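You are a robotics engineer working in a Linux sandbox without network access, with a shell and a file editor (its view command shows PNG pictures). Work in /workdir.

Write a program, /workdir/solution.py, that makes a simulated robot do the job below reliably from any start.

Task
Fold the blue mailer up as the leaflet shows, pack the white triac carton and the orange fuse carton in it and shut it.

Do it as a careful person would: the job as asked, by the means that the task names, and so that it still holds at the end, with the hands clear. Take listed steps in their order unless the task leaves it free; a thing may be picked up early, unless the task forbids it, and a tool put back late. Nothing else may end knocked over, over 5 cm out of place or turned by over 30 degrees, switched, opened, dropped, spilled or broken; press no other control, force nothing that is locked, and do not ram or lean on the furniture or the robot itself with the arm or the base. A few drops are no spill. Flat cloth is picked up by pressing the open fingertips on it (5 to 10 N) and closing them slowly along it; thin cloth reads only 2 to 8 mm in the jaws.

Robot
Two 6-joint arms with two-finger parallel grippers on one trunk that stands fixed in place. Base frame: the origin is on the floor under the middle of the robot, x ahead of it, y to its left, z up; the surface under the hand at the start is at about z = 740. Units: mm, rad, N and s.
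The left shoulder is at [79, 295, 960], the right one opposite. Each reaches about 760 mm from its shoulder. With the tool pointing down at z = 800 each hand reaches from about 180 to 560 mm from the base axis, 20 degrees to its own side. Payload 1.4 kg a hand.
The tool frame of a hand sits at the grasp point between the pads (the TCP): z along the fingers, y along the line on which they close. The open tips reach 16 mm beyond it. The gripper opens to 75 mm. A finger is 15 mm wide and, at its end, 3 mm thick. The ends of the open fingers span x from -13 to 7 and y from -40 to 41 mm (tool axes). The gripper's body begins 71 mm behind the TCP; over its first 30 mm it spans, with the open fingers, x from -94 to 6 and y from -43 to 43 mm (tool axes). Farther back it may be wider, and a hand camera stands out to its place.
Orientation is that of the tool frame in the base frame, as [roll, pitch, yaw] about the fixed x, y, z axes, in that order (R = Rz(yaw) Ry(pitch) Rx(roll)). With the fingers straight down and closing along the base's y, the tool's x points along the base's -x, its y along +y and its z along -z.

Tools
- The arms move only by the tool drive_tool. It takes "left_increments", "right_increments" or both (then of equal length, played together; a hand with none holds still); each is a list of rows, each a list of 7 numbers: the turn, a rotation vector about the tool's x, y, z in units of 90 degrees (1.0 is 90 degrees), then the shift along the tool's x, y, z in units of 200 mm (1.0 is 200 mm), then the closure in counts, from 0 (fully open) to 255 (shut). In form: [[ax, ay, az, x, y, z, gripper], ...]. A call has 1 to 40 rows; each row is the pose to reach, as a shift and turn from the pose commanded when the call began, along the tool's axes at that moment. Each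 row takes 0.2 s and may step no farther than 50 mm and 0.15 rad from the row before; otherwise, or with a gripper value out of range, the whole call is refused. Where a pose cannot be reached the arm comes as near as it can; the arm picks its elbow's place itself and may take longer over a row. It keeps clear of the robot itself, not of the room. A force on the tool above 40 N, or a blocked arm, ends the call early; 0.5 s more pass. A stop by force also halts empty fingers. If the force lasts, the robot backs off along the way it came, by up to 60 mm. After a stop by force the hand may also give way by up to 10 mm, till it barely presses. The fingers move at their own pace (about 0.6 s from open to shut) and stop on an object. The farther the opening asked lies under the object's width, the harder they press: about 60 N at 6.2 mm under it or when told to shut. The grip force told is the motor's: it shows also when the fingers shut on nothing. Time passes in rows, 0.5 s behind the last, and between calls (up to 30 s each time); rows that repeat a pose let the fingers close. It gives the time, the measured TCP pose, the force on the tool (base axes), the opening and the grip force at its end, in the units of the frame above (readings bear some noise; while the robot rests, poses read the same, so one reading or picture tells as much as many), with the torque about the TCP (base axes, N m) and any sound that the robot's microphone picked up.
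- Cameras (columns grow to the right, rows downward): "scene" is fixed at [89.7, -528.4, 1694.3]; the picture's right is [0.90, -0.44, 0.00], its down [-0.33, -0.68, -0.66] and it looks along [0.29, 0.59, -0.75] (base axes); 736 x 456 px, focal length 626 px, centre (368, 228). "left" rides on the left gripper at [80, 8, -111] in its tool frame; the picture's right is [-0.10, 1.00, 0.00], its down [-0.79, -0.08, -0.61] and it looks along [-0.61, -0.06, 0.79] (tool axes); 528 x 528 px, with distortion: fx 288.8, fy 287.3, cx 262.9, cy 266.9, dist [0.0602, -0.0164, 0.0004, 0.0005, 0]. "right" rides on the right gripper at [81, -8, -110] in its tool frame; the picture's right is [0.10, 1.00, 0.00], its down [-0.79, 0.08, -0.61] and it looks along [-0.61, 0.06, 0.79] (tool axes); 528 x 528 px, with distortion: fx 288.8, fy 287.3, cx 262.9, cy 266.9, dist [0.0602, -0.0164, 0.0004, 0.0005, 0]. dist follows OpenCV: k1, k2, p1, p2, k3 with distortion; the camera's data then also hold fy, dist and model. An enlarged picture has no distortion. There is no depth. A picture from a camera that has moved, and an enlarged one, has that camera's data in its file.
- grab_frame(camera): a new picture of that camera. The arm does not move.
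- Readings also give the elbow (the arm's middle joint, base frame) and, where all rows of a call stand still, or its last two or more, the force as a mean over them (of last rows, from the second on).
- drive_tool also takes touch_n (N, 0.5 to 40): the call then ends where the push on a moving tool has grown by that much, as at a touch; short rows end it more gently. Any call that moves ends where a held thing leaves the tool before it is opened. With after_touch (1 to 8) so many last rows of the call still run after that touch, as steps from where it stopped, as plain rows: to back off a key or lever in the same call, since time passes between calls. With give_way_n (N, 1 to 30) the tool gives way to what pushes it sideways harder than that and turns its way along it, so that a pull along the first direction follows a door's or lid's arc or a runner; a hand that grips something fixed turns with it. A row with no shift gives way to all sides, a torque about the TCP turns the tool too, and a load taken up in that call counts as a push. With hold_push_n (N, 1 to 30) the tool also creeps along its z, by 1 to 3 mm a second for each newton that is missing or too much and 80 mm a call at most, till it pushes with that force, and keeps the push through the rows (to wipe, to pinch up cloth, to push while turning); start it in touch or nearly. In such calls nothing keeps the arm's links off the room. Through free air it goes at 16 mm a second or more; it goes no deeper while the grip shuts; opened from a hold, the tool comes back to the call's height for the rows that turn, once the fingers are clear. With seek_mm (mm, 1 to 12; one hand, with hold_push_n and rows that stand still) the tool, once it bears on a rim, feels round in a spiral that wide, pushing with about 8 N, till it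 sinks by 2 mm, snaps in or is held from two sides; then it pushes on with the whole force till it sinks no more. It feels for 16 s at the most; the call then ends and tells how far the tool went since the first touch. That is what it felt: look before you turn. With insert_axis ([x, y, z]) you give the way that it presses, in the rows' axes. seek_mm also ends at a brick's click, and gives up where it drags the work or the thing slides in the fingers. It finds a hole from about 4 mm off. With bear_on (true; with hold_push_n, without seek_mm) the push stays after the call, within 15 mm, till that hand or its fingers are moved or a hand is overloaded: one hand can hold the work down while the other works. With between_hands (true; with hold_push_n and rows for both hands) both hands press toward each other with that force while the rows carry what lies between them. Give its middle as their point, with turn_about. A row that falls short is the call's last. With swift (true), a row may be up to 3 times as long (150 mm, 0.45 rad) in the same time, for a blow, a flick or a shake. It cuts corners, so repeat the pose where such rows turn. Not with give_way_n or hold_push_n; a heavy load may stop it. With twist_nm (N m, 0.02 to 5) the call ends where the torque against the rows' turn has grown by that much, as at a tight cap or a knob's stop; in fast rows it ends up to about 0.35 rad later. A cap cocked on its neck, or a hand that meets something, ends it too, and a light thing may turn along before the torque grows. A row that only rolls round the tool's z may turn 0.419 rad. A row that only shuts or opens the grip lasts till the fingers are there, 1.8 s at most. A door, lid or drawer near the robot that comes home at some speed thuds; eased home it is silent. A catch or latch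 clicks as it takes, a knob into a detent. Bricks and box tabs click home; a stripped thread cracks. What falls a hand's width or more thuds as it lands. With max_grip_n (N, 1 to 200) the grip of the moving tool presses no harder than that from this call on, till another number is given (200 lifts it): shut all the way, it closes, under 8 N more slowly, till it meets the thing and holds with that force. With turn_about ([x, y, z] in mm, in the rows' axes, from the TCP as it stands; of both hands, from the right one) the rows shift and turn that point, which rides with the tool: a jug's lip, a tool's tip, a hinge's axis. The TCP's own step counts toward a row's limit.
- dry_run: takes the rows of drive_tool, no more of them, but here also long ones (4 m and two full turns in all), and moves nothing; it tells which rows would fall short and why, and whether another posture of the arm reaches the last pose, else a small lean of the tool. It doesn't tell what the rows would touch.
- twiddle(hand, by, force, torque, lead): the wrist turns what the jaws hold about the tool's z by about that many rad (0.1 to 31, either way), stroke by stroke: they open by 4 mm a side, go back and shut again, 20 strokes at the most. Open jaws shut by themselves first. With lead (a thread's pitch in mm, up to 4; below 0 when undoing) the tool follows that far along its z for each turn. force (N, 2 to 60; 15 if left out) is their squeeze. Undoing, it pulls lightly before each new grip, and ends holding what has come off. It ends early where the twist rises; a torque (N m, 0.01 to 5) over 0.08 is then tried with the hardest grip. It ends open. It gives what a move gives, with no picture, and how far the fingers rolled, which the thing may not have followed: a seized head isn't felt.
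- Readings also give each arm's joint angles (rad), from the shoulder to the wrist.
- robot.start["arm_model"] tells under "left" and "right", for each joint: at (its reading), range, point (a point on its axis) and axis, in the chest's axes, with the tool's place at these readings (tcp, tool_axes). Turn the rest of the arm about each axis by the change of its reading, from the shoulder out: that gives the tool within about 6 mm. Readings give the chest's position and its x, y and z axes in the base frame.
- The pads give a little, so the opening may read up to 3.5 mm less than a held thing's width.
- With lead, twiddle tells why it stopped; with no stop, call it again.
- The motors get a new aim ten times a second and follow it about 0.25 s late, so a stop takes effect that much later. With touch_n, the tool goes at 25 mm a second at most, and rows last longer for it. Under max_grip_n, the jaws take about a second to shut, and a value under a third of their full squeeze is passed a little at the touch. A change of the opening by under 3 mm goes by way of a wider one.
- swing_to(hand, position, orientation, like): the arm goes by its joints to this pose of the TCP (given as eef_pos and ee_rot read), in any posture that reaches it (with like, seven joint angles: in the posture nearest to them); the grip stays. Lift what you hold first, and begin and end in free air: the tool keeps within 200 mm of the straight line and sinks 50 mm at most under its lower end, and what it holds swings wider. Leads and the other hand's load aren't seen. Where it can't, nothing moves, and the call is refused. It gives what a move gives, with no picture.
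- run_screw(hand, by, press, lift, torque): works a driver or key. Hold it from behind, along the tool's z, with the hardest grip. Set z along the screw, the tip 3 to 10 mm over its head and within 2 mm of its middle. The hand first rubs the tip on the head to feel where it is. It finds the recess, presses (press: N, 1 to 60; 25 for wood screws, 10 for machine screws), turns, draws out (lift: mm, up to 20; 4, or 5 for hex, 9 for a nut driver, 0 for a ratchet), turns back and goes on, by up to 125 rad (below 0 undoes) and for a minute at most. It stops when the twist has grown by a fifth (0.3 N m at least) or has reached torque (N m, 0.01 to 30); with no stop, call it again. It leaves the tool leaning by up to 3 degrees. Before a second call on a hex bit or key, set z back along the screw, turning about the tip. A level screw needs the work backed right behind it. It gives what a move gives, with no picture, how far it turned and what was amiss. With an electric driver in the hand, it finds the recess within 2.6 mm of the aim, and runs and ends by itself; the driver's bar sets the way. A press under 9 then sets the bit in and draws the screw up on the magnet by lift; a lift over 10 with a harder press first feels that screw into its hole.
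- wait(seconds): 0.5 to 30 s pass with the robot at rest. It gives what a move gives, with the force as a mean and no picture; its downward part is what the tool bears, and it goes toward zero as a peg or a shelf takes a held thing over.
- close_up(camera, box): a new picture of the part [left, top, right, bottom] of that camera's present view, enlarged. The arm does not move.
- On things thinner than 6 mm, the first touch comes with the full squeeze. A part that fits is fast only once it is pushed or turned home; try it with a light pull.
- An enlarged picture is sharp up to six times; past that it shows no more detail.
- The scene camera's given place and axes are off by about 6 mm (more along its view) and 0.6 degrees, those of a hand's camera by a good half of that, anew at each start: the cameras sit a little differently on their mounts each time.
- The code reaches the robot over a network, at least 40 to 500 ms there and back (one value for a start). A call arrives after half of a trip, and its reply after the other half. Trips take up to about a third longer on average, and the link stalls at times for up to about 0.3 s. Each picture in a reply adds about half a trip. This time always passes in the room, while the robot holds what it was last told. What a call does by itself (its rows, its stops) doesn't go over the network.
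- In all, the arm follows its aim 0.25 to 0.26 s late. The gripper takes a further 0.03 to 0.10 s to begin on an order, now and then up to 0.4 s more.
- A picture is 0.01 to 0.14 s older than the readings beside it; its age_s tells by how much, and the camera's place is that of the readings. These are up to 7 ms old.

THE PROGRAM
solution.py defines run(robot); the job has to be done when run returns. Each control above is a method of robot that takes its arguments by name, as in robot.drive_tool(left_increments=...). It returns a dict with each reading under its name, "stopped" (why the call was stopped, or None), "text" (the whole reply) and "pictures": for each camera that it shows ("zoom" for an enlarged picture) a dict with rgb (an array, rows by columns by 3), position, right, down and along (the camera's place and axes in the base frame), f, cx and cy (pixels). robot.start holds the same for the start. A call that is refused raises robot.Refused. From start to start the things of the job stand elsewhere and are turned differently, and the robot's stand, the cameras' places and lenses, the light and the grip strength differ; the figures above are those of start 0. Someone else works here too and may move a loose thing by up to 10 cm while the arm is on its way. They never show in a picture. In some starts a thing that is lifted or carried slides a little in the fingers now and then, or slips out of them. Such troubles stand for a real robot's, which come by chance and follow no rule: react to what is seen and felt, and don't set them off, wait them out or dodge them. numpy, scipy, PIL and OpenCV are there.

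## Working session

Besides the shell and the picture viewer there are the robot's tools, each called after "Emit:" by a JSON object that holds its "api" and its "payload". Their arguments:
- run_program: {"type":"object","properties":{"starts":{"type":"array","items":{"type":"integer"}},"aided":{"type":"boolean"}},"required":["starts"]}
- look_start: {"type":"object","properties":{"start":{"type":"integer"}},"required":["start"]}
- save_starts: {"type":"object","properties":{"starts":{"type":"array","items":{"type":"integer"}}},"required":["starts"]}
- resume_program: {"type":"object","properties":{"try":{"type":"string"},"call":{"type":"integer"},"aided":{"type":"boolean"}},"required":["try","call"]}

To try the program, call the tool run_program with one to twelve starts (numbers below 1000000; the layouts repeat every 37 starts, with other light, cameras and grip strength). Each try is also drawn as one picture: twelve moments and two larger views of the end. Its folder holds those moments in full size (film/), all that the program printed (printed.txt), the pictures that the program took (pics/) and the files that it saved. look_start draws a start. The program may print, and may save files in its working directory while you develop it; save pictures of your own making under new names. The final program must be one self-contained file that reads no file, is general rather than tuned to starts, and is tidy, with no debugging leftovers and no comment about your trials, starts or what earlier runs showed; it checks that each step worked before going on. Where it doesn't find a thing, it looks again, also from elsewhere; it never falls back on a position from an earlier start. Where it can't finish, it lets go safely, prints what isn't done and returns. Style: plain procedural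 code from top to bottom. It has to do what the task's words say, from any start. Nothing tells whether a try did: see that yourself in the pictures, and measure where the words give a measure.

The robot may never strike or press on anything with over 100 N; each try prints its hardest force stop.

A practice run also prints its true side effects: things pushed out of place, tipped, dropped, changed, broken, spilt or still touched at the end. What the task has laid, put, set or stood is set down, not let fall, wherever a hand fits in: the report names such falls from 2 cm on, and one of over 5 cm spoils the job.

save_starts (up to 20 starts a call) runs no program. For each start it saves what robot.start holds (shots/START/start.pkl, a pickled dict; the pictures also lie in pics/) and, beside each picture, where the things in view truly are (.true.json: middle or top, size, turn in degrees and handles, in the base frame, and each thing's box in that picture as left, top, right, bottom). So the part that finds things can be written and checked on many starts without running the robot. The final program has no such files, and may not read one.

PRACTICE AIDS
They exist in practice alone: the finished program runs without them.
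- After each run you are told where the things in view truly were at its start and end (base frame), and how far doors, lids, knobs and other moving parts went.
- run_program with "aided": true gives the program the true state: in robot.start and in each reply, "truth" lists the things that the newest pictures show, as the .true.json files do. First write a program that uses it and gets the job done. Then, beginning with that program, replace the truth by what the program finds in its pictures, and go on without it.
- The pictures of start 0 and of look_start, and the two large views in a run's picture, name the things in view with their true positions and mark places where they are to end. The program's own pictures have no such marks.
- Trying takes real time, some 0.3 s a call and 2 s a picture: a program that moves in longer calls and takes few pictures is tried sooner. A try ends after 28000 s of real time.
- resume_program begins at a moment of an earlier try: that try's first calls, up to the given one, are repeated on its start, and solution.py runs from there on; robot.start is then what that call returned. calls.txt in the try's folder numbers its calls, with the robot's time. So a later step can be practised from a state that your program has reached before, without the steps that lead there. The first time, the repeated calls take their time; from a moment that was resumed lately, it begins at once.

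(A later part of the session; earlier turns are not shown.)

```bash
cd /workdir && cat src/i_run.py src/z_dbg.py src/z_exp.py; ls runs/072_start37 | head -50
```

```text
# ------------------------------------------------------------------------------------------------ the job
def let_go():
    """Sets down a carton that is still held, frees the fingers and takes both hands away."""
    for name in CARTONS:
        if state["gap"]["right"] == 0 and holds(name):
            T = state["aim"]["right"]
            set_down(name, above(T, TABLE + 8 - at(T, TIP)[2]))
    for hand in HANDS:
        go(hand, state["aim"][hand], speed=60)
        grip(hand, min(read_gap(hand) + 20, 75), max_grip_n=200)
        rise(hand, 130)
    for hand in HANDS:
        rest(hand)


def run(robot):
    begin(robot)
    to_do = [("fold the mailer", fold_box), ("pack the cartons", pack), ("shut the lid", close_box)]
    try:
        while to_do:
            to_do[0][1]()
            to_do.pop(0)
        print("The mailer is folded, packed and shut.")
    except (RuntimeError, robot.Refused) as trouble:
        print("Not done: %s (%s)." % (", ".join(name for name, _ in to_do), trouble))
    let_go()
# ======== development hooks
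import pickle, sys, os, time
from PIL import Image
np.set_printoptions(precision=1,suppress=True,linewidth=200)
OFF=[0];TRU={};SHOTS=[0];VERBOSE=[True];LASTTRUTH=[[]]
def callno(): return state['robot']._n-1+OFF[0]
def truth(n,r=None): return next((t for t in (r or {}).get('truth',LASTTRUTH[0]) if t['name']==n),None)
def tname(n): return n[12:].replace(' wall','').replace('wall ','').replace('lid wing','wing').replace('tuck ','')
def short(n): return n.replace('left ','L').replace('right ','R').replace(' ear','E')
TANG={}
def changes(r):
    out=[]
    for t in sorted(r.get('truth',[]),key=lambda t:t['name']):
        if 'now' in t and 'mailer' in t['name']:
            n=tname(t['name']);TANG[n]=t['now']
            if abs(t['now']-TRU.get(n,0))>1.5: out.append('%s=%.0f'%(short(n),t['now']));TRU[n]=t['now']
        elif t['name']=='blue mailer' or 'carton' in t['name']:
            v=np.array([*t['centre'],t['yaw'],t['tilt']]);TANG[t['name']]=v
            if t['name'] not in TRU or np.abs(v-TRU[t['name']]).max()>1.5: out.append('%s%s'%(t['name'].split()[0],v.astype(int).tolist()));TRU[t['name']]=v
    return ' '.join(out)
def felt(hand):
    q = joints_for(hand, read_pose(hand))[0]
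    lag = joints_for(hand, state["command"][hand])[0] - q - state["way"][hand] * STICTION
    give = levers(hand, q) / STIFFNESS[:, None]
    return state["mailer"][:3, :3].T @ np.linalg.lstsq(give / STICTION[:, None], lag / STICTION, rcond=None)[0]
def where():
    f=sys._getframe(2)
    while f.f_code.co_name in ('go','move','_move','grip','send','<lambda>','shoot','travel','rise'): f=f.f_back
    return '%s:%d'%(f.f_code.co_name,f.f_lineno)
class Spy:
    def __init__(s,robot): s.r=robot;s.start=robot.start;s.Refused=robot.Refused;s.tag=''
    @property
    def _n(s): return s.r._n
    def __getattr__(s,name):
        def call(**k):
            r=getattr(s.r,name)(**k)
            if 'truth' in r: LASTTRUTH[0]=r['truth']
            ex=[l for l in r['text'].split('\n') if l.startswith(('heard','stopped')) or 'short by' in l or 'leant' in l]
            if ex: print('   NOTE #%d'%callno(),[e[:150] for e in ex])
            if name=='grab_frame':
                c=changes(r)
                if c: print('      ',c)
            return r
        return call
_move=move;_grip=grip;_shoot=shoot
def tell(hands):
    s='%s #%d'%(where(),callno())
    for h in hands:
        Mi=inv(state['mailer']);tip=at(Mi@true_pose(h),TIP);aim=at(Mi@state['aim'][h],TIP)
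        s+=' %s %s off %s F %s g%.1f/%.0f'%(h[0],np.round(tip).astype(int),np.round(tip-aim).astype(int),np.round(felt(h)).astype(int),read_gap(h),state['reply'][h+'_finger_force'])
    c=changes(state['reply'])
    if VERBOSE[0] is True or (VERBOSE[0] and s.split(':')[0] in VERBOSE[0]): print(s,c)
    elif c: print('      ',c)
def move(paths,*a,**k):
    ok=_move(paths,*a,**k);tell(paths);return ok
def grip(hand,*a,**k):
    ok=_grip(hand,*a,**k);tell([hand]);return ok
def shoot(hand):
    pic=_shoot(hand);SHOTS[0]+=1
    d={k:v for k,v in pic.items() if k!='image'};d['hidden']=np.packbits(np.isnan(pic['image'][...,0]))
    d.update(truth=LASTTRUTH[0],tang=dict(TANG),mailer=state['mailer'],angles=dict(state['angles']),where=where(),call=callno(),joints=bent_joints(hand),table=state.get('table'),offset=state.get('offset'))
    pickle.dump(d,open('shot%03d.pkl'%callno(),'wb'));return pic
def save(tag):
    if tag=='laid': mark_offset()
    state['call']=callno();state['tang']=dict(TANG)
    slim={k:v for k,v in state.items() if k not in('robot',)}
    if tag not in ('cal',): slim['views']=[]
    pickle.dump(slim,open('state_%s.pkl'%tag,'wb'));print('SAVED',tag,'call',callno(),'t',state['reply']['time_s'])
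def load(robot,path):
    state.update(pickle.load(open('/workdir/runs/'+path,'rb')));state.setdefault('clicks',0);state.setdefault('adrift',set());state['robot']=Spy(robot);OFF[0]=state.get('call',0);TANG.update(state.get('tang',{}))
def peek():
    return state['robot'].grab_frame(camera='scene')
NS=[0]
def snap(tag,P=(0,0,30),half=170):
    p=peek()['pictures']['scene'];c=at(inv(camera_pose(p))@state['mailer'],P);uv=c[:2]/c[2]*p['f']+(p['cx'],p['cy']);w=half*p['f']/c[2]
    r=state['robot'].close_up(camera='scene',box=[int(uv[0]-w*1.6),int(uv[1]-w),int(uv[0]+w*1.6),int(uv[1]+w)]);NS[0]+=1
    im=r['pictures']['zoom']['rgb'];Image.fromarray(np.clip(im*min(2,200/np.percentile(im,90)),0,255).astype(np.uint8)).save('s%02d_%s.png'%(NS[0],tag))
_measure=measure
def measure(pic,folded):
    before=planar_values(state['mailer']);ok=_measure(pic,folded)
    s='  MEASURE #%d %s %s moved %s %s'%(callno(),pic['hand'][0],ok,planar_values(state['mailer'])-before,{short(n):round(state['angles'].get(n,0)) for n in folded})
    if state.get('offset') is not None and 'blue mailer' in TANG:
        s+=' err %s'%planar_values(inv(state['offset']@planar(TANG['blue mailer'][[0,1,3]]))@state['mailer'])
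    print(s);return ok
_ear_angle=ear_angle
def ear_angle(pic,hand,wall):
    a=_ear_angle(pic,hand,wall);print('  EAR',hand,wall,a,TANG.get(hand+' '+wall+' ear'));return a
def mark_offset():
    if 'truth' not in peek(): return
    state['offset']=state['mailer']@inv(planar(TANG['blue mailer'][[0,1,3]]))
import builtins
LOG=[None]
def print(*a,**k):
    s=' '.join(map(str,a))
    if LOG[0] is None: LOG[0]=open('log.txt','w')
    LOG[0].write(s+'\n');LOG[0].flush()
    if s.startswith(('Not done','The mailer','!')): builtins.print(s)
_run=run;_pack=pack;_close=close_box
def pack(): save('box');_pack();save('packed')
def run(robot): _run(Spy(robot))
calls.txt
film
film.png
log.txt
pics
printed.txt
shot003.pkl
shot005.pkl
shot007.pkl
shot009.pkl
shot011.pkl
shot014.pkl
shot016.pkl
shot018.pkl
shot020.pkl
shot022.pkl
shot026.pkl
shot029.pkl
shot031.pkl
shot033.pkl
shot035.pkl
shot037.pkl
shot039.pkl
shot047.pkl
shot049.pkl
shot051.pkl
shot053.pkl
shot055.pkl
shot066.pkl
shot068.pkl
shot070.pkl
shot072.pkl
shot074.pkl
shot085.pkl
shot087.pkl
shot089.pkl
shot091.pkl
shot093.pkl
shot104.pkl
shot106.pkl
shot108.pkl
shot110.pkl
shot112.pkl
shot123.pkl
shot125.pkl
shot127.pkl
shot129.pkl
shot131.pkl
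shot142.pkl
shot144.pkl
```

```bash
cd /workdir && cat src/a_geo.py src/b_mot.py
```

```text
"""Folds the blue mailer, packs the two cartons in it and shuts it.

The flat blank serves as a target for calibrating both arms. From then on every motion is planned in the mailer's
frame, and the hand cameras measure the mailer's place and fold angles after each step. Units: mm, degrees, N.
"""
import re
from functools import partial
from itertools import chain

import cv2
import numpy as np
from scipy.optimize import least_squares
from scipy.spatial.transform import Rotation as Rot

HANDS = ("left", "right")
OUT = {"left": -1.0, "right": 1.0}  # each hand's side of the mailer
TABLE = 740.0
UP = np.array([0, 0, 1.0])
NO_FORCE = (0, 0, 0)

state = {}


# ------------------------------------------------------------------------------------------------ frames
def sin(deg):
    return np.sin(np.radians(deg))


def cos(deg):
    return np.cos(np.radians(deg))


def unit(v):
    v = np.asarray(v, float)
    return v / np.linalg.norm(v, axis=-1, keepdims=True)


def turn(axis, deg):
    return cv2.Rodrigues(np.asarray(axis, float) * np.radians(deg))[0]


def rx(deg):
    return turn((1, 0, 0), deg)


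def ry(deg):
    return turn((0, 1, 0), deg)


def rz(deg):
    return turn((0, 0, 1), deg)


def rotvec(R):
    return Rot.from_matrix(R).as_rotvec()


def frame(p=(0, 0, 0), R=np.eye(3)):
    T = np.eye(4)
    T[:3, :3], T[:3, 3] = R, p
    return T


def inv(T):
    return frame(-T[:3, :3].T @ T[:3, 3], T[:3, :3].T)


def at(T, points):
    return np.asarray(points, float) @ T[:3, :3].T + T[:3, 3]


def about(point, axis, deg):
    R = turn(axis, deg)
    return frame(np.asarray(point, float) - R @ point, R)


def twist(v):
    """The motion by a shift and a rotation vector (rad)."""
    return frame(v[:3], cv2.Rodrigues(np.asarray(v[3:6], float))[0])


def axes(z, toward_x):
    """The rotation with this z axis and its x axis as near as can be to the given direction."""
    z = unit(z)
    x = unit(np.asarray(toward_x, float) - z * np.dot(toward_x, z))
    return np.array([x, np.cross(z, x), z]).T


def planar(v):
    """The frame of a thing on the table from its x, y and heading."""
    return frame((v[0], v[1], TABLE), rz(v[2]))


def planar_values(T):
    return np.array([T[0, 3], T[1, 3], np.degrees(np.arctan2(T[1, 0], T[0, 0]))])


def along_edges(corners, step, closed=True):
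    """Evenly spread points on a polyline, with the direction of the line at each."""
    corners = np.array(corners, float)
    points, ways = [], []
    for a, b in list(zip(corners, np.roll(corners, -1, 0)))[:None if closed else -1]:
        n = int(np.linalg.norm(b - a) / step + 0.3)
        points += [a + (b - a) * (k + 0.5) / n for k in range(n)]
        ways += [unit(b - a) for _ in range(n)]
    return np.array(points), np.array(ways)


# ------------------------------------------------------------------------------------------------ the arms
# Joints: base yaw, shoulder, elbow, wrist pitch, wrist yaw, roll (rad); all zero with the upper arm upright,
# the forearm level and the fingers straight down.
FOOT = {"left": np.array([60, 300, 960.0]), "right": np.array([60, -300, 960.0])}
JOINT_LOW = np.array([-2.5, -1.53, -1.53, -3.10, -1.53, -2.05])
JOINT_HIGH = np.array([2.5, 2.05, 1.48, -0.036, 1.53, 2.05])
JOINT_POINT = np.array([[0, 0, 0], [20, 0, 0], [20, 0, 264], [265, 0, 324], [265, 0, 250], [265, 0, 250.0]])
JOINT_AXIS = np.array([[0, 0, 1], [0, 1, 0], [0, 1, 0], [0, 1, 0], [1, 0, 0], [0, 0, 1.0]])
DOWN = np.diag([-1.0, 1.0, -1.0])
TOOL_AT_ZERO = frame((221, 0, 83.7), DOWN)
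TIP = np.array([1.5, 0, 16.0])

# A finger's edges, from its tip back. The straight edge (tool x = 7) is on the camera's side.
FINGER_EDGES = ([(7, 0, 16), (7, 0, -63)], [(7, 1.8, 16), (7, 7, -13), (7, 23.3, -52), (7, 23.3, -63)],
                [(-4, 0, 16), (-43, 2, -25), (-72, 2, -45)], [(-4, 1.8, 16), (-12, 7, -13), (-30, 23, -52)])
FINGER = np.vstack([np.vstack([along_edges(edge, 2.5, False)[0], edge]) for edge in FINGER_EDGES])


def other(hand):
    return HANDS[hand == "left"]


def fingers(gap):
    """Points on the edges of either finger, in the tool frame."""
    return [(FINGER + (0, gap / 2, 0)) * (1, s, 1) for s in (-1, 1)]


def link_frames(hand, q):
    frames = [frame(FOOT[hand])]
    for point, axis, angle in zip(JOINT_POINT, JOINT_AXIS, q):
        frames.append(frames[-1] @ about(point, axis, np.degrees(angle)))
    return frames[1:]


def forward(hand, q):
    return link_frames(hand, q)[-1] @ TOOL_AT_ZERO


def joints_for(hand, T):
    """Joint angles for a tool pose, and their least margin to the limits, which is negative out of reach."""
    wrist = at(T, (-44, 0, -166.3)) - FOOT[hand]
    yaw = np.arctan2(wrist[1], wrist[0])
    R = rz(-np.degrees(yaw)) @ T[:3, :3] @ DOWN
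    pitch, lean = np.arctan2(R[0, 2], R[2, 2]), -np.arcsin(np.clip(R[1, 2], -1, 1))
    roll = (ry(np.degrees(pitch)) @ rx(np.degrees(lean))).T @ R
    r, z = np.hypot(wrist[0], wrist[1]) + 74 * np.sin(pitch) - 20, wrist[2] + 74 * np.cos(pitch)
    upper, fore, span = 264, np.hypot(245, 60), np.hypot(r, z)
    bend = np.arccos(np.clip((span ** 2 - upper ** 2 - fore ** 2) / (2 * upper * fore), -1, 1))
    shoulder = np.arctan2(r, z) - np.arctan2(fore * np.sin(bend), upper + fore * np.cos(bend))
    elbow = bend - np.arctan2(245, 60)
    q = np.array([yaw, shoulder, elbow, pitch - shoulder - elbow, lean, np.arctan2(roll[1, 0], roll[0, 0])])
    return q, min(np.min(q - JOINT_LOW), np.min(JOINT_HIGH - q), (upper + fore - 4 - span) / 100)


def levers(hand, q):
    """How the fingertips move with each joint (m/rad)."""
    frames = link_frames(hand, q)
    tip = at(frames[-1] @ TOOL_AT_ZERO, TIP)
    return np.array([np.cross(T[:3, :3] @ axis, tip - at(T, point))
                     for T, point, axis in zip(frames, JOINT_POINT, JOINT_AXIS)]) / 1000


# ------------------------------------------------------------------------------------------------ the mailer
# Mailer frame: origin on the table under the middle of the floor panel, x to the right, y toward the lid.
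CARD = 2.9


def mirrored(half):
    return half + [(-x, y) for x, y in half[::-1]]


def make_panels():
    """name: (parent, point on the hinge, hinge axis, outline), all as the blank lies flat."""
    panels = {
        "floor": (None, None, None, mirrored([(93.3, -56.5), (93.3, 56.5)])),
        "front": ("floor", (0, -56.5), (-1, 0, 0), mirrored(
            [(0, -106.8), (5.5, -108.2), (9.5, -112.2), (11, -117.6), (90.2, -117.6), (90.2, -56.5)])[:-1]),
        "back": ("floor", (0, 56.5), (1, 0, 0), mirrored([(90.2, 56.5), (90.2, 118.4)])),
        "lid": ("back", (0, 118.4), (1, 0, 0), mirrored([(82.3, 118.4), (82.3, 228.4)])),
        "flap": ("lid", (0, 228.4), (1, 0, 0), mirrored(
            [(77.6, 228.4), (77.6, 260), (76.2, 269), (71, 276.3), (63.5, 281.2), (54.5, 283)])),
    }
    ear = [(90, 59.7), (138, 59.7), (142.6, 64.1), (142.6, 99.6), (117.4, 113.6), (90, 116)]
    for side, s in (("left", -1), ("right", 1)):
        for name, parent, hinge, outline in (
            ("front ear", "front", 90, [(x, -y) for x, y in ear[::-1]]),
            ("back ear", "back", 90, ear),
            ("outer", "floor", 93.3, [(93.3, -57.7), (154.6, -57.7), (154.6, 57.7), (93.3, 57.7)]),
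            ("top", side + " outer", 154.2, [(154.6, -53.9), (161.2, -53.7), (161.2, 53.7), (154.6, 53.9)]),
            ("inner", side + " top", 161.2, [(161.2, -53.7), (220.2, -50.7), (220.2, -40.6), (223.4, -38.8),
                                             (223.4, -20.8), (220.2, -19), (220.2, 19), (223.4, 20.8),
                                             (223.4, 38.8), (220.2, 40.6), (220.2, 50.7), (161.2, 53.7)]),
            ("wing", "lid", 81.6, [(82.3, 120.4), (90.5, 122.1), (99.2, 125.8), (108, 132.3), (116.7, 141),
                                   (125.5, 152.5), (134.2, 167), (134.2, 202.7), (82.3, 220.7)]),
        ):
            panels[side + " " + name] = (parent, (s * hinge, 0), (0, -s, 0), [(s * x, y) for x, y in outline[::s]])
    return panels


PANELS = make_panels()
SLOTS = [[(s * 84.7, t * 18), (s * 89.2, t * 18), (s * 89.2, t * 41.7), (s * 84.7, t * 41.7)]
         for s in (-1, 1) for t in (-1, 1)]


def panel_frames(angles):
    """Where each panel is, as the motion from its flat place, for the given fold angles."""
    frames = {"floor": np.eye(4)}
    for name, (parent, point, axis, _) in PANELS.items():
        if parent:
            frames[name] = frames[parent] @ about(np.array([*point, CARD / 2]), axis, angles.get(name, 0.0))
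    return frames


def make_panel_map():
    """The flat blank at 4 pixels a mm; each pixel holds its panel's number, counted from 1."""
    image = np.zeros((2000, 2000), np.uint8)
    shapes = [(k + 1, panel[3]) for k, panel in enumerate(PANELS.values())] + [(0, slot) for slot in SLOTS]
    for number, outline in shapes:
        cv2.fillPoly(image, [np.round((np.array(outline) + (250, 170)) * 4).astype(np.int32)], number)
    return image


PANEL_MAP = make_panel_map()
PANEL_NUMBER = {name: k + 1 for k, name in enumerate(PANELS)}


def panel_at(points):
    """The number of the panel at each point of the flat blank, 0 beside it."""
    pixels = np.clip(np.round((np.asarray(points)[..., :2] + (250, 170)) * 4), 0, 1999).astype(int)
    return PANEL_MAP[pixels[..., 1], pixels[..., 0]]


def make_rims():
    """name: points on the panel's edges, their outward normals, and how wide the flat blank is open beyond each."""
    rims = {}
    for name, panel in PANELS.items():
        outlines = [panel[3]] + (SLOTS if name == "floor" else [])
        points, ways = (np.vstack(part) for part in zip(*(along_edges(outline, 4.5) for outline in outlines)))
        points, normals = np.c_[points, 0 * points[:, 0]], np.c_[ways[:, 1], -ways[:, 0], 0 * ways[:, 0]]
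        normals[panel_at(points + 1.2 * normals) == PANEL_NUMBER[name]] *= -1
        beyond = np.array([panel_at(points + d * normals) == 0 for d in (1.2, 2.5, 3.6)])
        rims[name] = points, normals, np.cumprod(beyond, axis=0).sum(0) * 1.2
    return rims


RIMS = make_rims()
BLANK_POINTS = np.vstack([points[clear > 3] for points, _, clear in RIMS.values()]) + CARD * UP
BLANK_NORMALS = np.vstack([normals[clear > 3] for _, normals, clear in RIMS.values()])


# ------------------------------------------------------------------------------------------------ read and true poses
# An arm's errors: shift and tilt of its foot, six joint offsets, then shift and turn of its camera.
ERROR_MEAN = np.array([0, 0, 0, 0, -0.8, 0, 0, 0, 0, 0, 0, 0, 0, 0, 0, 0, 0.0])
ERROR_SPREAD = np.array([7, 2, 2, 0.4, 0.7, 1.0, 0.6, 0.5, 2, 1.5, 2, 3, 3, 3, 0.35, 0.35, 0.35])
LINK_WEIGHTS = ((1, (20, 0, 132), 15.0), (2, (150, 0, 324), 10.0), (3, (265, 0, 290), 5.0), (5, (265, 0, 190), 9.0))
SAG = np.radians([0, 0.04, 0.04, 0.28, 0.1, 0])  # for each N m, unseen by the motors
SLACK = np.radians([0, 0.02, 0, 0.15, 0.12, 0])
WIND_UP = np.radians([0.13, 0.03, 0.01, 0.02, 0.05, 0.04])  # lag of a link behind its motor
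STICTION = np.radians([0.28, 0.68, 0.52, 0.4, 0.41, 0.4])  # lag of a motor behind its command
STIFFNESS = np.array([80, 80, 80, 11, 11, 11.0])  # N m/rad


def read_pose(hand):
    reply = state["reply"]
    return frame(reply[hand + "_eef_pos"], Rot.from_euler("xyz", reply[hand + "_ee_rot"]).as_matrix())


def read_gap(hand):
    return state["reply"][hand + "_finger_gap"]


def droop(hand, q):
    """How far each joint bends under the arm's weight."""
    frames = link_frames(hand, q)
    torque = np.zeros(6)
    for i in range(1, 5):
        point, axis = at(frames[i], JOINT_POINT[i]), frames[i][:3, :3] @ JOINT_AXIS[i]
        for link, centre, weight in LINK_WEIGHTS:
            if link >= i:
                arm = at(frames[link], centre) - point
                torque[i] += weight * (axis[1] * arm[0] - axis[0] * arm[1]) / 1000
    return SAG * torque + SLACK * np.tanh(torque / 0.1)


def foot_error(hand, error):
    return frame(FOOT[hand] + error[:3], rx(error[3]) @ ry(error[4])) @ frame(-FOOT[hand])


def bent_joints(hand):
    q = joints_for(hand, read_pose(hand))[0]
    return q + droop(hand, q) - WIND_UP * state["way"][hand]


def bent_pose(hand, q, error):
    return foot_error(hand, error) @ forward(hand, q + np.radians(error[5:11]))


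def true_pose(hand):
    return bent_pose(hand, bent_joints(hand), state["error"][hand])


def true_mount(hand, error):
    """The hand camera's pose in the tool frame."""
    return frame(error[11:14]) @ state["mount"][hand] @ twist(np.r_[0, 0, 0, np.radians(error[14:17])])


def motor_joints(hand, T):
    """The joint readings at which the tool truly has the pose T, and their margin to the limits."""
    error = state["error"][hand]
    q, margin = joints_for(hand, inv(foot_error(hand, error)) @ T)
    q = q - np.radians(error[5:11]) - droop(hand, q)
    return q, min(margin, np.min(q - JOINT_LOW), np.min(JOINT_HIGH - q))


def reachable(hand, T, margin=0.03):
    return motor_joints(hand, T)[1] > margin


def within_reach(hand, T):
    """The pose, leaned about the fingertips by as little as it takes for the arm to reach it."""
    for _ in range(15):
        if reachable(hand, T):
            return T
        T = max((about(at(T, TIP), axis, 2) @ T for axis in np.vstack([np.eye(3), -np.eye(3)])),
                key=lambda leaned: motor_joints(hand, leaned)[1])
    raise RuntimeError("the %s hand cannot reach %s" % (hand, np.round(T[:3, 3])))


# ------------------------------------------------------------------------------------------------ moving
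def between(A, B, t):
    """The pose part of the way from A to B, with the fingertips on a straight line."""
    R = A[:3, :3] @ cv2.Rodrigues(t * rotvec(A[:3, :3].T @ B[:3, :3]))[0]
    return frame((1 - t) * at(A, TIP) + t * at(B, TIP) - R @ TIP, R)


def rows_needed(A, B, step, turn_step):
    return int(np.ceil(max(np.linalg.norm(at(B, TIP) - at(A, TIP)) / step,
                           np.linalg.norm(rotvec(A[:3, :3].T @ B[:3, :3])) / turn_step, 0.5)))


def increment(start, T, gap):
    step = inv(start) @ T
    return [*(rotvec(step[:3, :3]) / (np.pi / 2)).tolist(), *(step[:3, 3] / 200).tolist(),
            float(np.clip(255 * (1 - gap / 75), 0, 255))]


def send(commands, **options):
    """Plays a list of (commanded pose, opening) for each hand that moves. Tells whether it got to the end."""
    rows = {hand: [(state["command"][hand], state["gap"][hand])] for hand in commands}
    for k in range(max(len(stops) for stops in commands.values())):
        steps = {hand: (rows[hand][-1][0], *stops[min(k, len(stops) - 1)]) for hand, stops in commands.items()}
        n = max(rows_needed(A, B, 42, 0.14) for A, B, _ in steps.values())
        for hand, (A, B, gap) in steps.items():
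            rows[hand] += [(between(A, B, (i + 1) / n), gap) for i in range(n)]
    total = max(len(stops) for stops in rows.values())
    for first in range(1, total, 40):
        call, before = {}, {hand: read_pose(hand) for hand in HANDS}
        for hand in commands:
            part = rows[hand][first:first + 40]
            call[hand + "_increments"] = [increment(state["command"][hand], T, gap) for T, gap in part]
            state["command"][hand], state["gap"][hand] = part[-1]
        reply = state["reply"] = state["robot"].drive_tool(**call, **options)
        state["clicks"] += reply["text"].count("click")
        short = re.search(r"row (\d+): .*?short by ([\d.]+) mm", reply["text"])
        if reply["stopped"]:
            done = min(first - 1 + int(re.search(r"\d+|$", reply["stopped"])[0] or 1), total - 1)
            rest = {hand: rows[hand][done:] if hand in commands else [(state["command"][hand], state["gap"][hand])]
                    for hand in HANDS}
            state["command"] = {hand: read_pose(hand) if hand in commands else before[hand] for hand in HANDS}
            state["adrift"] = set(HANDS)
            if "left the tool" in reply["stopped"]:
                # Card that shifts between the fingers ends a call and slackens both arms: take up the load and go on.
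                return send({hand: [(between(state["command"][hand], stops[0][0], t), stops[0][1]) for t in (0.3, 0.6)]
                             + stops for hand, stops in rest.items()}, **options)
        elif short:
            for hand in commands:
                (A, _), (B, _) = rows[hand][first - 2 + int(short[1]):][:2]
                step = np.linalg.norm(B[:3, 3] - A[:3, 3]) + 1e-6
                state["command"][hand] = between(B, A, min(float(short[2]) / step, 1))
                state["adrift"].add(hand)
        if reply["stopped"] or short:
            for hand in HANDS if reply["stopped"] else commands:
                state["aim"][hand], state["force"][hand] = true_pose(hand), np.zeros(3)
            return False
    return True


def settle_command(hand):
    """A stop leaves the commanded pose known only roughly; in free air, an absolute move makes it exact again."""
    T = state["command"][hand]
    try:
        state["reply"] = state["robot"].swing_to(
            hand=hand, position=T[:3, 3].tolist(), orientation=Rot.from_matrix(T[:3, :3]).as_euler("xyz").tolist(),
            like=state["reply"][hand + "_joint angles"])
        state["adrift"].discard(hand)
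    except state["robot"].Refused:
        pass


def move(paths, speed=150, dwell=1):
    """Takes the hands through lists of true poses at about `speed` mm/s. A pose may come in a tuple with the force
    (mailer frame) that the fingertips are to exert there, and after that the opening."""
    commands = {}
    for hand, stops in paths.items():
        rows, T, force, gap = [], state["aim"][hand], state["force"][hand], state["gap"][hand]
        for stop in stops:
            goal, push, opening = (*stop, gap)[:3] if isinstance(stop, tuple) else (stop, NO_FORCE, gap)
            goal, push = within_reach(hand, goal), state["mailer"][:3, :3] @ push
            n = max(rows_needed(T, goal, speed * 0.2, min(0.12, speed * 0.002)),
                    int(np.linalg.norm(push - force) / 4), int(abs(opening - gap) / (speed * 0.2)))
            notches = max(1, int(abs(opening - gap) / 4))
            rows += [(between(T, goal, t), force + t * (push - force),
                      gap + round(t * notches) / notches * (opening - gap)) for t in np.arange(1, n + 1) / n]
            T, force, gap = goal, push, opening
        last, way, commands[hand] = motor_joints(hand, state["aim"][hand])[0], state["way"][hand], []
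        for T, force, gap in rows + rows[-1:] * dwell:
            q = motor_joints(hand, T)[0]
            way = np.clip(way + (q - last) / np.radians(0.12), -1, 1)
            lead = way * (STICTION + WIND_UP) + levers(hand, q) @ force / STIFFNESS
            commands[hand].append((forward(hand, q + lead), gap))
            last = q
        state["aim"][hand], state["force"][hand], state["way"][hand] = T, force, way
    return send(commands)


def go(hand, *stops, speed=150, dwell=1, gap=None):
    """Moves one hand; with `gap` its fingers go to that opening as it sets out."""
    if gap is not None:
        state["gap"][hand] = gap
    return move({hand: stops}, speed, dwell)


def travel(hand, T, speed=200, dwell=2, gap=None):
    """Takes the fingertips straight to a pose while the hand turns the way that its joints allow."""
    if hand in state["adrift"]:
        settle_command(hand)
    A = state["aim"][hand]
    first, last = joints_for(hand, A)[0], joints_for(hand, within_reach(hand, T))[0]
    n = rows_needed(A, T, 120, 0.5) + int(abs(last[5] - first[5]))
    stops = []
    for t in np.arange(1, n) / n:
        R = forward(hand, first + t * (last - first))[:3, :3]
        stops.append(frame((1 - t) * at(A, TIP) + t * at(T, TIP) - R @ TIP, R))
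    if not go(hand, *stops, T, speed=speed, dwell=dwell, gap=gap):
        settle_command(hand)
        go(hand, T, speed=speed, dwell=dwell)


def grip(hand, gap, rows=4, **options):
    return send({hand: [(state["command"][hand], gap)] * rows}, **options)


def pose(tip, R, point=TIP):
    """The tool pose with this orientation that puts a point of the tool at `tip`, both in the mailer's frame."""
    return state["mailer"] @ frame(np.asarray(tip, float) - R @ point, R)


def tool(tip, lean=(0, 0), edge=0):
    """A pose whose hand leans toward the mailer's x and y, with its straight edge facing front (0) or right (90)."""
    return pose(tip, axes((*-np.tan(np.radians(lean)), -1), (sin(edge), -cos(edge), 0)))


def shifted(T, v):
    return frame(state["mailer"][:3, :3] @ v) @ T


def above(T, height):
    return frame(height * UP) @ T


def backed_off(T, distance):
    return T @ frame((0, 0, -distance))


def in_mailer(hand):
    return inv(state["mailer"]) @ true_pose(hand)
```

```bash
cd /workdir && cat src/h_shut.py; cut -c1-150 runs/072_start37/log.txt | grep -v "^look_at\|^rest" | head -90
```

```text
# ------------------------------------------------------------------------------------------------ packing
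def packing_pose(x, y=4, heading=0):
    """The pose of the hand that holds a carton at this place on the box's floor."""
    return tool((x + GRIP_OFFSET * sin(heading), y - GRIP_OFFSET * cos(heading), CARD + 7), (0, -30), heading)


def put_inside(name, x):
    T = packing_pose(x)
    set_down(name, T)
    T = state["aim"]["right"]
    go("right", shifted(T, (0, -15, 55)), tool((30, -35, 120), (0, -30)))
    grip("right", 75)


def carry_in(name, x):
    """Picks a carton up, lifts it over the side wall and sets it down in the box."""
    if pick_up(name, lambda carton: packing_grasp(carton, state["mailer"])) is None:
        return
    way = ((190, -12, 40), (140, -12, 70), (44, -12, 70), (35, -4, 36), (x, 0, 28 if x > 0 or state["inside"] else 14))
    if carry(name, *(shifted(packing_pose(0), shift) for shift in way)):
        return put_inside(name, x)
    rise("right")
    grip("right", 75, max_grip_n=200)


def move_aside(name):
    """Takes a carton from the middle of the box's floor to its side."""
    x, y, heading = state["inside"][name]
    T = packing_pose(x, y, heading)
    travel("right", shifted(T, (0, -15, 85)), gap=2 * CARTONS[name][1] + 18)
    if take(name, T):
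        carry(name, above(T, 10))
    put_inside(name, np.copysign(35, x))


def look_inside():
    """Finds the cartons that lie flat on the box's floor: their x, y and heading in the mailer's frame."""
    grid = table_grid(np.arange(-80, 69), np.arange(-37, 51), CARD + CARTON_HEIGHT - TABLE).swapaxes(0, 1)
    pic = view_box("right", 150, -110, 260)
    colours, free = colours_at(pic, at(state["mailer"], grid)), np.ones(grid.shape[:2], np.uint8)
    bright = colours[..., 0] > 0.45 * np.nanpercentile(pic["image"][..., 0], 90)
    state["inside"] = {}
    for name, mask in (("orange", blueness(colours) < -0.25), ("white", bright)):
        for contour in cv2.findContours(free * mask, cv2.RETR_EXTERNAL, cv2.CHAIN_APPROX_SIMPLE)[0]:
            outline = cv2.convexHull(contour)
            if cv2.contourArea(outline) > 2.6 * np.prod(CARTONS[name]):
                centre, _, angle = cv2.minAreaRect(outline)
                state["inside"][name] = (*(grid[0, 0, :2] + centre), (angle + 45) % 90 - 45)
                free = cv2.erode(cv2.fillConvexPoly(free, outline, 0), np.ones((7, 7), np.uint8))
    look("right")


def pack():
    rest("left")
    for _ in range(9):
        outside = [name for name in CARTONS if name not in state["inside"]]
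        if not outside:
            return
        packed, (x, _, _) = next(iter(state["inside"].items()), (None, (32, 0, 0)))
        if abs(x) < 22:
            move_aside(packed)
        else:
            clear_cartons(outside[:1], state["mailer"])
            carry_in(outside[0], -np.copysign(35, x))
        look_inside()
    raise RuntimeError("the cartons could not be put in the box")


# ------------------------------------------------------------------------------------------------ wings, flap and lid
def hold_front(hand):
    s, F = OUT[hand], panel_frames({"front": 87})["front"]
    T = pose(at(F, (27 * s, -85, CARD / 2)), along_panel(F, (0, 1), (s, 0), 47))
    travel(hand, shifted(T, (90 * s, 0, 70)), dwell=0, gap=26)
    go(hand, shifted(T, (20 * s, 0, 50)))
    go(hand, T, speed=90)
    grip(hand, 0, 3)
    go(hand, (T, (0, 0, -10)), speed=40)
    return pinching(hand)


def leave_front(hand):
    go(hand, state["aim"][hand], speed=60)
    grip(hand, 26, 3)
    draw_back(hand, (20 * OUT[hand], 0, 50), (130 * OUT[hand], 10, 80))


def hold_top(hand):
    """Pins the box with the fingertips on the top of a side wall. Tells whether they stayed on it."""
    s = OUT[hand]
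    T = tool((88 * s, 0, 64), (36 * s, -10))
    travel(hand, shifted(T, (50 * s, -10, 50)), dwell=0, gap=0)
    go(hand, above(T, 10), dwell=2)
    off = (at(in_mailer(hand), TIP) - (88 * s, 0, 74)) * (1, 0, 0)
    press_down(hand, shifted(T, -off), 16, above(shifted(T, -off), 6))
    if at(in_mailer(hand), TIP)[2] > 52:
        return True
    T = true_pose(hand)
    go(hand, above(T, TABLE + 100 - at(T, TIP)[2]))
    look(hand)
    return False


def leave_top(hand):
    draw_back(hand, (80 * OUT[hand], -10, 60))


def pinch_and_turn(hand, name, spot, slant, found, pinched, *stages):
    """Takes a panel that hangs on the lid between the fingers, pinches it, turns it through the stages and lets go.
    Each place on that way is a pair of the lid's angle and the panel's. Tells whether the pinch held."""
    def stop(lid, angle):
        within_wrist = min(angle, np.interp(lid, [0, 54], [80, 50]) - lid)
        F, G = (panel_frames({"back": 88, "lid": lid, name: a})[name] for a in (angle, within_wrist))
        pull = (0, np.clip(-0.15 * lid, 0, 3), 0)
        return pose(at(F, (*spot, CARD / 2)), along_panel(G, (0, -1), (OUT[hand], 0), slant)), pull

    def way(first, last):
        return [stop(*pair) for pair in np.linspace(first, last, int(np.abs(np.subtract(last, first)).max() / 10) + 2)]

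    T = stop(*found)[0]
    travel(hand, shifted(backed_off(T, 70), (0, -15, 0)), dwell=0, gap=np.interp(found[0], [0, 40], [40, 75]))
    go(hand, backed_off(T, 50))
    go(hand, *way(found, pinched), speed=90)
    grip(hand, 0, 3)
    if not pinching(hand):
        return withdraw(hand)
    for first, last in zip((pinched, *stages), stages):
        go(hand, *way(first, last)[1:], speed=80, dwell=3)
    held = pinching(hand)
    grip(hand, 30, 3)
    go(hand, backed_off(state["aim"][hand], 60))
    return held


def sweeping(hand, name, spot, slant, tilt, angle, force=0, clear=0, behind=9, give=0):
    """One fingertip on the outside of a panel that hangs on the lid, and the other finger behind the lid."""
    angles = {"back": 87 + min(give, 4), "lid": max(give - 4, 0), name: angle}
    frames = panel_frames(angles)
    R = along_panel(panel_frames({**angles, name: tilt})[name], (0, -1), (OUT[hand], 0), slant)
    tip = at(frames[name], (*spot, -clear - 1.8 * (angle < 90)))
    gap = max(at(inv(frames["lid"]), tip)[2] + behind, 0)
    return pose(tip, R, fingertip(R, frames["lid"][:3, 2], gap)), force * frames[name][:3, 2], gap


def sweep(hand, stop, start, peak, give=0):
    """Pushes a panel of the lid on from where it rests; the lid gives way forward by up to `give` meanwhile."""
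    def pushing(angle):
        return stop(angle, 2, give=np.interp(angle, [start, start + 10, 90, 115], [0, give, give, 0]))

    T, _, gap = stop(start - 8, clear=10)
    go(hand, (backed_off(T, 45), NO_FORCE, gap), T)
    go(hand, stop(start, 1), pushing(start + 5), pushing(start + 15), speed=70)
    go(hand, *map(pushing, np.linspace(start + 15, 95, 3)[1:]), speed=70)
    go(hand, *map(pushing, np.linspace(95, peak, 4)[1:]), speed=70)


def fold_wing(hand):
    """Breaks a wing's crease, then squeezes the wing against the lid, so that it comes to rest square."""
    s, name = OUT[hand], hand + " wing"
    stop = partial(sweeping, hand, name, (121 * s, 176), 62, 10)
    if hold_front(other(hand)) and (state["angles"][name] > 20 or pinch_and_turn(
            hand, name, (106 * s, 176), 45, (0, 0), (0, 0), (0, 27), (0, 75), (0, 42))):
        sweep(hand, stop, 40, 135)
        go(hand, stop(156, behind=0), speed=50, dwell=15)
        go(hand, *map(stop, (135, 115, 100, 85)), stop(80, clear=12), speed=90)
        go(hand, shifted(state["aim"][hand], (25 * s, 0, 0)), tool((170 * s, 0, 150), (45 * s, -15), 70 * s))
    leave_front(other(hand))
    stand_by(other(hand))
    look(hand, {name: 90})
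    state["angles"][name] = min(state["angles"][name], 92)
    return state["angles"][name] > 68


def fold_flap():
    """Creases the flap as far as the wrist can turn, and further by leaning the lid back."""
    lid, flap = state["angles"]["lid"], state["angles"]["flap"]
    lean = np.interp(lid, [10, 50], [22, 36])
    travel("left", tool((-130, 20, 250), (-35, -10), -70), dwell=0)
    if pinch_and_turn("left", "flap", (-20, 250), 42, (lid, flap), (min(lid, 22), min(flap, 35)), (10, 27), (0, 60),
                      (-lean, 80 + lean), (-2, 30 + lean)):
        state["angles"].update(lid=0, flap=30 + lean)
        return True
    look("left")
    return False


def lid_in_fingers():
    """The lid angle that the left hand's fingertips allow, how far along the lid they are, the flap's angle, and how
    far down the flap the other fingertip is."""
    T = in_mailer("left")
    on_flap, on_lid = sorted((at(T, (4, s * read_gap("left") / 2, TIP[2]))[1:] - (55.5, 63.3) for s in (-1, 1)),
                             key=lambda point: point[0])
    along = np.linalg.norm(on_lid)
    lid = np.degrees(np.arctan2(-on_lid[0], on_lid[1]) + np.arcsin(CARD / 2 / along))
    way = on_flap - 110 * np.array([-sin(lid), cos(lid)])
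    down = np.linalg.norm(way)
    return lid, along, np.degrees(np.arctan2(-way[0], way[1]) + np.arcsin(min(CARD / 2 / down, 1))) % 360 - lid, down


def shut_lid():
    """The left hand folds the flap, and brings the lid down with the flap held under it, so that the flap goes in
    behind the front wall. Then it lets the flap go and presses the lid home."""
    x, tucked = 12, 118

    def stop(lid, lean, flap, force, inward=0.0, deeper=0.0, along=None, gap=None):
        frames = panel_frames({"back": min(91, 87 + lid), "lid": max(lid - 4, 0), "flap": flap})
        outward, inside = frames["lid"][:3, 1:3].T
        R = along_panel(panel_frames({"back": 90, "lid": lean})["lid"], (0, -1), (-1, 0), 35)
        if along is None:
            across, on_flap = R[:, 1] * np.sign(R[:, 1] @ inside), at(frames["flap"], (x, 265.4, 0))
            gap = at(inv(frames["lid"]), on_flap)[2] / (across @ inside)
            tip = on_flap - gap * across - deeper * outward
        else:
            tip = at(frames["lid"], (x, 118.4 + along, 0))
        return pose(tip, R, fingertip(R, -inside, gap, 4)), force * inside - inward * outward, gap

    persist("the box could not be held down", hold_top, "right")
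    persist("the flap could not be folded", fold_flap)
    sweep("left", partial(sweeping, "left", "flap", (x, 266), 35, 0), state["angles"]["flap"], 116, 8)
    deeper = harder = 0.0
    for aim, lean, force in ((4, -5, -0.5), (14, 3, 0.7), (24, 12, 1.6), (34, 21, 1.6), (44, 30, 1.2), (54, 38, 1),
                             (61, 43, 1), (66, 47, 1), (71, 50, 1), (75, 52, 1.2)):
        for _ in range(3):
            go("left", stop(aim, lean, tucked, force + harder, 3, deeper), speed=50)
            lid, along, flap, down = lid_in_fingers()
            print("      est", np.round([aim, lid, along, flap, down, deeper]), at(in_mailer("right"), TIP))
            deeper = np.clip(deeper + 0.7 * np.radians(tucked - flap) * down, -6, 10)
            harder = np.clip(harder + 0.18 * (aim - lid), -2.5, 1.5)
            if abs(flap - tucked) < 6 and lid < aim + 5:
                break
        if lid > 67:
            break
    last = partial(stop, along=along, gap=60)
    go("left", last(73, 25, 104, 1.5, gap=36), last(74, 10, 101, 1.5, gap=44), last(75, 8, 101, 1.5), speed=50)
    for aim, force in ((84, 3), (93, 4), (93, 10)):
        go("left", last(aim, 8, 90, force), speed=50)
    pause(5)
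    go("left", last(93, 8, 90, 0), last(88, 8, 90, 0), speed=40)
    go("left", above(state["aim"]["left"], 60), speed=60)
    leave_top("right")
    stand_by("right")
    state["angles"]["flap"] = 90
    look("left", {"lid": 90})
    if state["angles"]["lid"] > 82:
        return True
    state["angles"].update(lid=np.clip(state["angles"]["lid"] - 5, 48, 60), flap=65)
    return False


def close_box():
    for hand in ("right", "left"):
        persist("the %s wing of the lid does not stay folded" % hand, fold_wing, hand)
        save("wing" + hand)
    persist("the lid does not stay shut", shut_lid)
calibrate:737 #4 l [130 -25  97] off [ 0 -1 -1] F [0 0 1] g74.9/0 
calibrate:737 #6 l [-75  67  79] off [-3  1  0] F [0 0 1] g74.9/0 
calibrate:737 #8 l [ 39 -58 119] off [ 0  0 -2] F [0 0 1] g74.9/0 
calibrate:737 #10 l [-103   31  122] off [ 0 -2 -1] F [0 0 1] g74.9/0 
calibrate:737 #15 r [126  88 106] off [ 1  0 -2] F [0 0 0] g74.9/0 
calibrate:737 #17 r [ 77 -80  85] off [ 0 -3 -1] F [0 0 1] g74.9/0 
calibrate:737 #19 r [140  27 122] off [0 1 0] F [-1  0  0] g74.9/0 
calibrate:737 #21 r [105 -38 106] off [ 1 -3  0] F [0 0 1] g74.9/0 
hover:951 #38 r [272  19  66] off [ 1 -5 -3] F [1 0 3] g74.9/0 
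take:976 #40 r [267  38  19] off [ 1 -1  5] F [-1  1 -5] g74.9/0 white[329, -160, 749, 4, 0]
take:978 #41 r [267  38  18] off [ 1 -1 12] F [ -2   2 -11] g74.9/0 
take:979 #42 r [262  46  19] off [-4  8 13] F [-2  0 -9] g0.0/14 white[335, -150, 749, 2, 0]
pick_up:989 #43 r [267  41  45] off [ 2  2 -1] F [0 0 1] g0.0/14 
pick_up:992 #44 r [266  40  45] off [ 1  2 -1] F [0 0 1] g74.9/0 
hover:951 #54 r [285  26  71] off [-1 -3  0] F [0 0 1] g74.9/0 
take:976 #56 r [287  32  13] off [ 3 -2 -1] F [0 0 1] g74.9/0 
take:978 #57 r [287  32   5] off [ 3 -2 -1] F [0 0 2] g74.9/0 
take:979 #58 r [288  32   4] off [ 4 -2 -2] F [0 0 2] g47.5/23 white[335, -153, 749, 3, 0]
pick_up:989 #59 r [285  34  43] off [ 1  0 -3] F [0 0 2] g47.5/22 white[338, -151, 788, 3, 0]
carry:970 #60 r [261 237  44] off [ 2 -2 -2] F [0 0 1] g47.5/22 white[540, -184, 788, 14, 0]
set_down:999 #61 r [261 237   4] off [ 2 -2 -2] F [ 0  0 -3] g47.5/22 white[539, -184, 749, 14, 0]
set_down:1000 #62 r [261 237   5] off [ 2 -2 -1] F [ 0  0 -3] g56.4/0 
set_down:1002 #63 r [261 238  31] off [ 2 -1 -5] F [0 0 1] g56.4/0 
hover:951 #73 r [198 137  65] off [-2 -2 -4] F [1 0 2] g74.6/0 
take:976 #75 r [208 153  14] off [2 0 0] F [0 0 0] g74.6/0 
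take:978 #76 r [208 153   5] off [ 2  0 -1] F [0 0 1] g74.6/0 
take:979 #77 r [207 153   2] off [ 2  0 -4] F [0 0 1] g43.6/23 orange[469, -116, 749, -42, 0]
pick_up:989 #78 r [208 153  42] off [ 2 -1 -4] F [0 0 2] g43.6/24 orange[468, -116, 788, -42, 0]
carry:970 #79 r [208 136  42] off [ 2 -3 -4] F [0 0 2] g43.6/22 orange[453, -104, 788, 26, 1]
set_down:999 #80 r [210 133   3] off [ 3 -6 -3] F [ 0  1 -3] g43.6/24 orange[450, -104, 749, 27, 1]
set_down:1000 #81 r [209 134   3] off [ 3 -5 -3] F [ 0  1 -3] g53.5/0 
set_down:1002 #82 r [205 136  34] off [-2 -3 -2] F [0 0 1] g53.5/0 
hover:951 #92 r [220 120  68] off [ 0 -2 -1] F [0 0 1] g74.6/0 
take:976 #94 r [208 130  13] off [-1 -3 -1] F [0 0 0] g74.6/0 
take:978 #95 r [208 130   5] off [-1 -2 -1] F [0 0 0] g74.6/0 
take:979 #96 r [209 130   2] off [ 0 -3 -4] F [0 0 2] g43.6/22 orange[449, -102, 749, 27, 0]
pick_up:989 #97 r [209 131  42] off [ 0 -1 -4] F [0 0 1] g43.6/22 orange[450, -102, 789, 27, 0]
carry:970 #98 r [209 129  43] off [ 0 -1 -3] F [0 0 1] g43.6/22 
set_down:999 #99 r [213 123   2] off [ 4 -7 -4] F [ 0  0 -1] g43.6/22 orange[442, -104, 749, 27, 0]
set_down:1000 #100 r [213 124   2] off [ 4 -7 -4] F [ 0  0 -1] g52.5/0 
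set_down:1002 #101 r [208 128  35] off [-1 -3 -1] F [0 0 1] g52.5/0 
hover:951 #111 r [223 112  69] off [ 1 -2  0] F [0 0 0] g74.6/0 
take:976 #113 r [211 121  13] off [ 0 -3 -1] F [0 0 1] g74.6/0 
take:978 #114 r [212 121   5] off [ 0 -4 -1] F [0 0 1] g74.6/0 
take:979 #115 r [213 121   4] off [ 1 -4 -2] F [0 0 2] g43.6/23 orange[441, -102, 749, 26, 0]
pick_up:989 #116 r [212 121  44] off [ 0 -3 -2] F [0 0 0] g43.6/23 orange[441, -102, 789, 26, 0]
carry:970 #117 r [213 118  44] off [ 1 -4 -2] F [0 0 1] g43.6/23 orange[439, -102, 789, 27, 0]
set_down:999 #118 r [216 114   4] off [ 5 -7 -2] F [ 0  0 -2] g43.6/23 orange[434, -104, 749, 27, 0]
set_down:1000 #119 r [216 115   4] off [ 5 -7 -2] F [ 0  1 -2] g52.5/0 
set_down:1002 #120 r [211 120  36] off [ 0 -2  0] F [0 0 1] g52.5/0 
hover:951 #130 r [223 104  70] off [-2 -3  1] F [ 0  1 -1] g74.6/0 
take:976 #132 r [213 115  14] off [-1 -2  0] F [0 0 0] g74.6/0 
take:978 #133 r [214 114   5] off [ 0 -3 -1] F [0 0 0] g74.6/0 
take:979 #134 r [214 114   3] off [ 0 -3 -3] F [0 0 1] g43.6/23 orange[433, -102, 749, 27, 0]
pick_up:989 #135 r [214 114  42] off [ 0 -3 -4] F [1 0 2] g43.6/23 orange[433, -101, 787, 27, 0]
carry:970 #136 r [213 120  45] off [ 1 -2 -1] F [0 0 1] g43.6/23 orange[439, -103, 791, 27, 0]
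set_down:999 #137 r [217 116   3] off [ 5 -6 -3] F [ 0  0 -2] g43.6/23 orange[434, -106, 749, 27, 0]
set_down:1000 #138 r [216 116   4] off [ 5 -6 -2] F [ 0  1 -2] g52.5/0 
set_down:1002 #139 r [211 122  34] off [ 0  0 -2] F [0 0 1] g52.5/0 
hover:951 #149 r [224 107  69] off [-2 -1  0] F [0 0 0] g74.6/0 
take:976 #151 r [214 116  13] off [-1 -3 -1] F [0 0 1] g74.6/0 
take:978 #152 r [214 115   5] off [-1 -3 -1] F [0 0 1] g74.6/0 
take:979 #153 r [215 115   3] off [ 0 -4 -3] F [0 0 2] g43.6/23 orange[434, -103, 749, 27, 0]
pick_up:989 #154 r [215 116  44] off [ 0 -2 -2] F [0 0 0] g43.6/24 orange[435, -103, 790, 27, 0]
carry:970 #155 r [212 118  45] off [ 0 -4 -1] F [0 0 0] g43.6/24 orange[438, -101, 791, 27, 0]
set_down:999 #156 r [215 115   3] off [ 3 -7 -3] F [ 0  1 -2] g43.6/24 orange[434, -103, 749, 28, 0]
set_down:1000 #157 r [215 116   3] off [ 4 -6 -3] F [ 0  1 -2] g53.5/0 
set_down:1002 #158 r [210 120  35] off [-1 -2 -1] F [0 0 1] g53.5/0 
hover:951 #168 r [225 106  66] off [ 1 -1 -3] F [0 0 1] g74.6/0 
take:976 #170 r [212 115  14] off [ 0 -1  0] F [0 0 0] g74.6/0 
take:978 #171 r [213 115   4] off [ 0 -2 -2] F [0 0 1] g74.6/0 
take:979 #172 r [214 115   2] off [ 1 -2 -4] F [0 0 2] g43.6/23 
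pick_up:989 #173 r [213 115  44] off [ 0 -2 -2] F [0 0 0] g43.6/23 orange[435, -101, 790, 27, 0]
carry:970 #174 r [213 119  46] off [ 2 -2  0] F [0 0 1] g43.6/24 orange[439, -102, 793, 27, 0]
set_down:999 #175 r [218 117   2] off [ 6 -5 -4] F [ 0  0 -1] g43.6/23 orange[435, -106, 749, 27, 0]
set_down:1000 #176 r [217 117   3] off [ 5 -5 -3] F [ 0  0 -1] g53.5/0 
set_down:1002 #177 r [214 121  36] off [ 2 -1  0] F [0 0 0] g53.5/0 
hover:951 #187 r [225 107  69] off [-1 -2  0] F [0 0 0] g74.6/0 
take:976 #189 r [215 115  15] off [ 0 -3  1] F [0 0 0] g74.6/0 
take:978 #190 r [215 115   5] off [ 0 -3 -1] F [0 0 0] g74.6/0 
take:979 #191 r [216 115   4] off [ 0 -3 -2] F [0 0 2] g43.6/23 orange[434, -104, 749, 27, 0]
pick_up:989 #192 r [216 116  43] off [ 1 -3 -3] F [0 0 2] g43.6/23 orange[434, -104, 788, 27, 0]
carry:970 #193 r [212 120  45] off [ 1 -1 -1] F [0 0 1] g43.6/23 orange[439, -101, 790, 27, 0]
set_down:999 #194 r [214 117   4] off [ 3 -5 -2] F [ 0  1 -2] g43.6/23 orange[436, -103, 749, 27, 0]
set_down:1000 #195 r [214 117   4] off [ 3 -4 -2] F [ 0  1 -3] g52.5/0 
set_down:1002 #196 r [211 120  33] off [ 0 -2 -3] F [0 0 1] g52.5/0 
hover:951 #206 r [222 110  68] off [-1  0 -1] F [0 0 0] g74.6/0 
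take:976 #208 r [213 118  15] off [ 0 -1  1] F [ 0  0 -1] g74.6/0 
take:978 #209 r [214 117   5] off [ 1 -2 -1] F [0 0 0] g74.6/0 
take:979 #210 r [214 116   4] off [ 1 -2 -2] F [0 0 0] g43.6/23 
```

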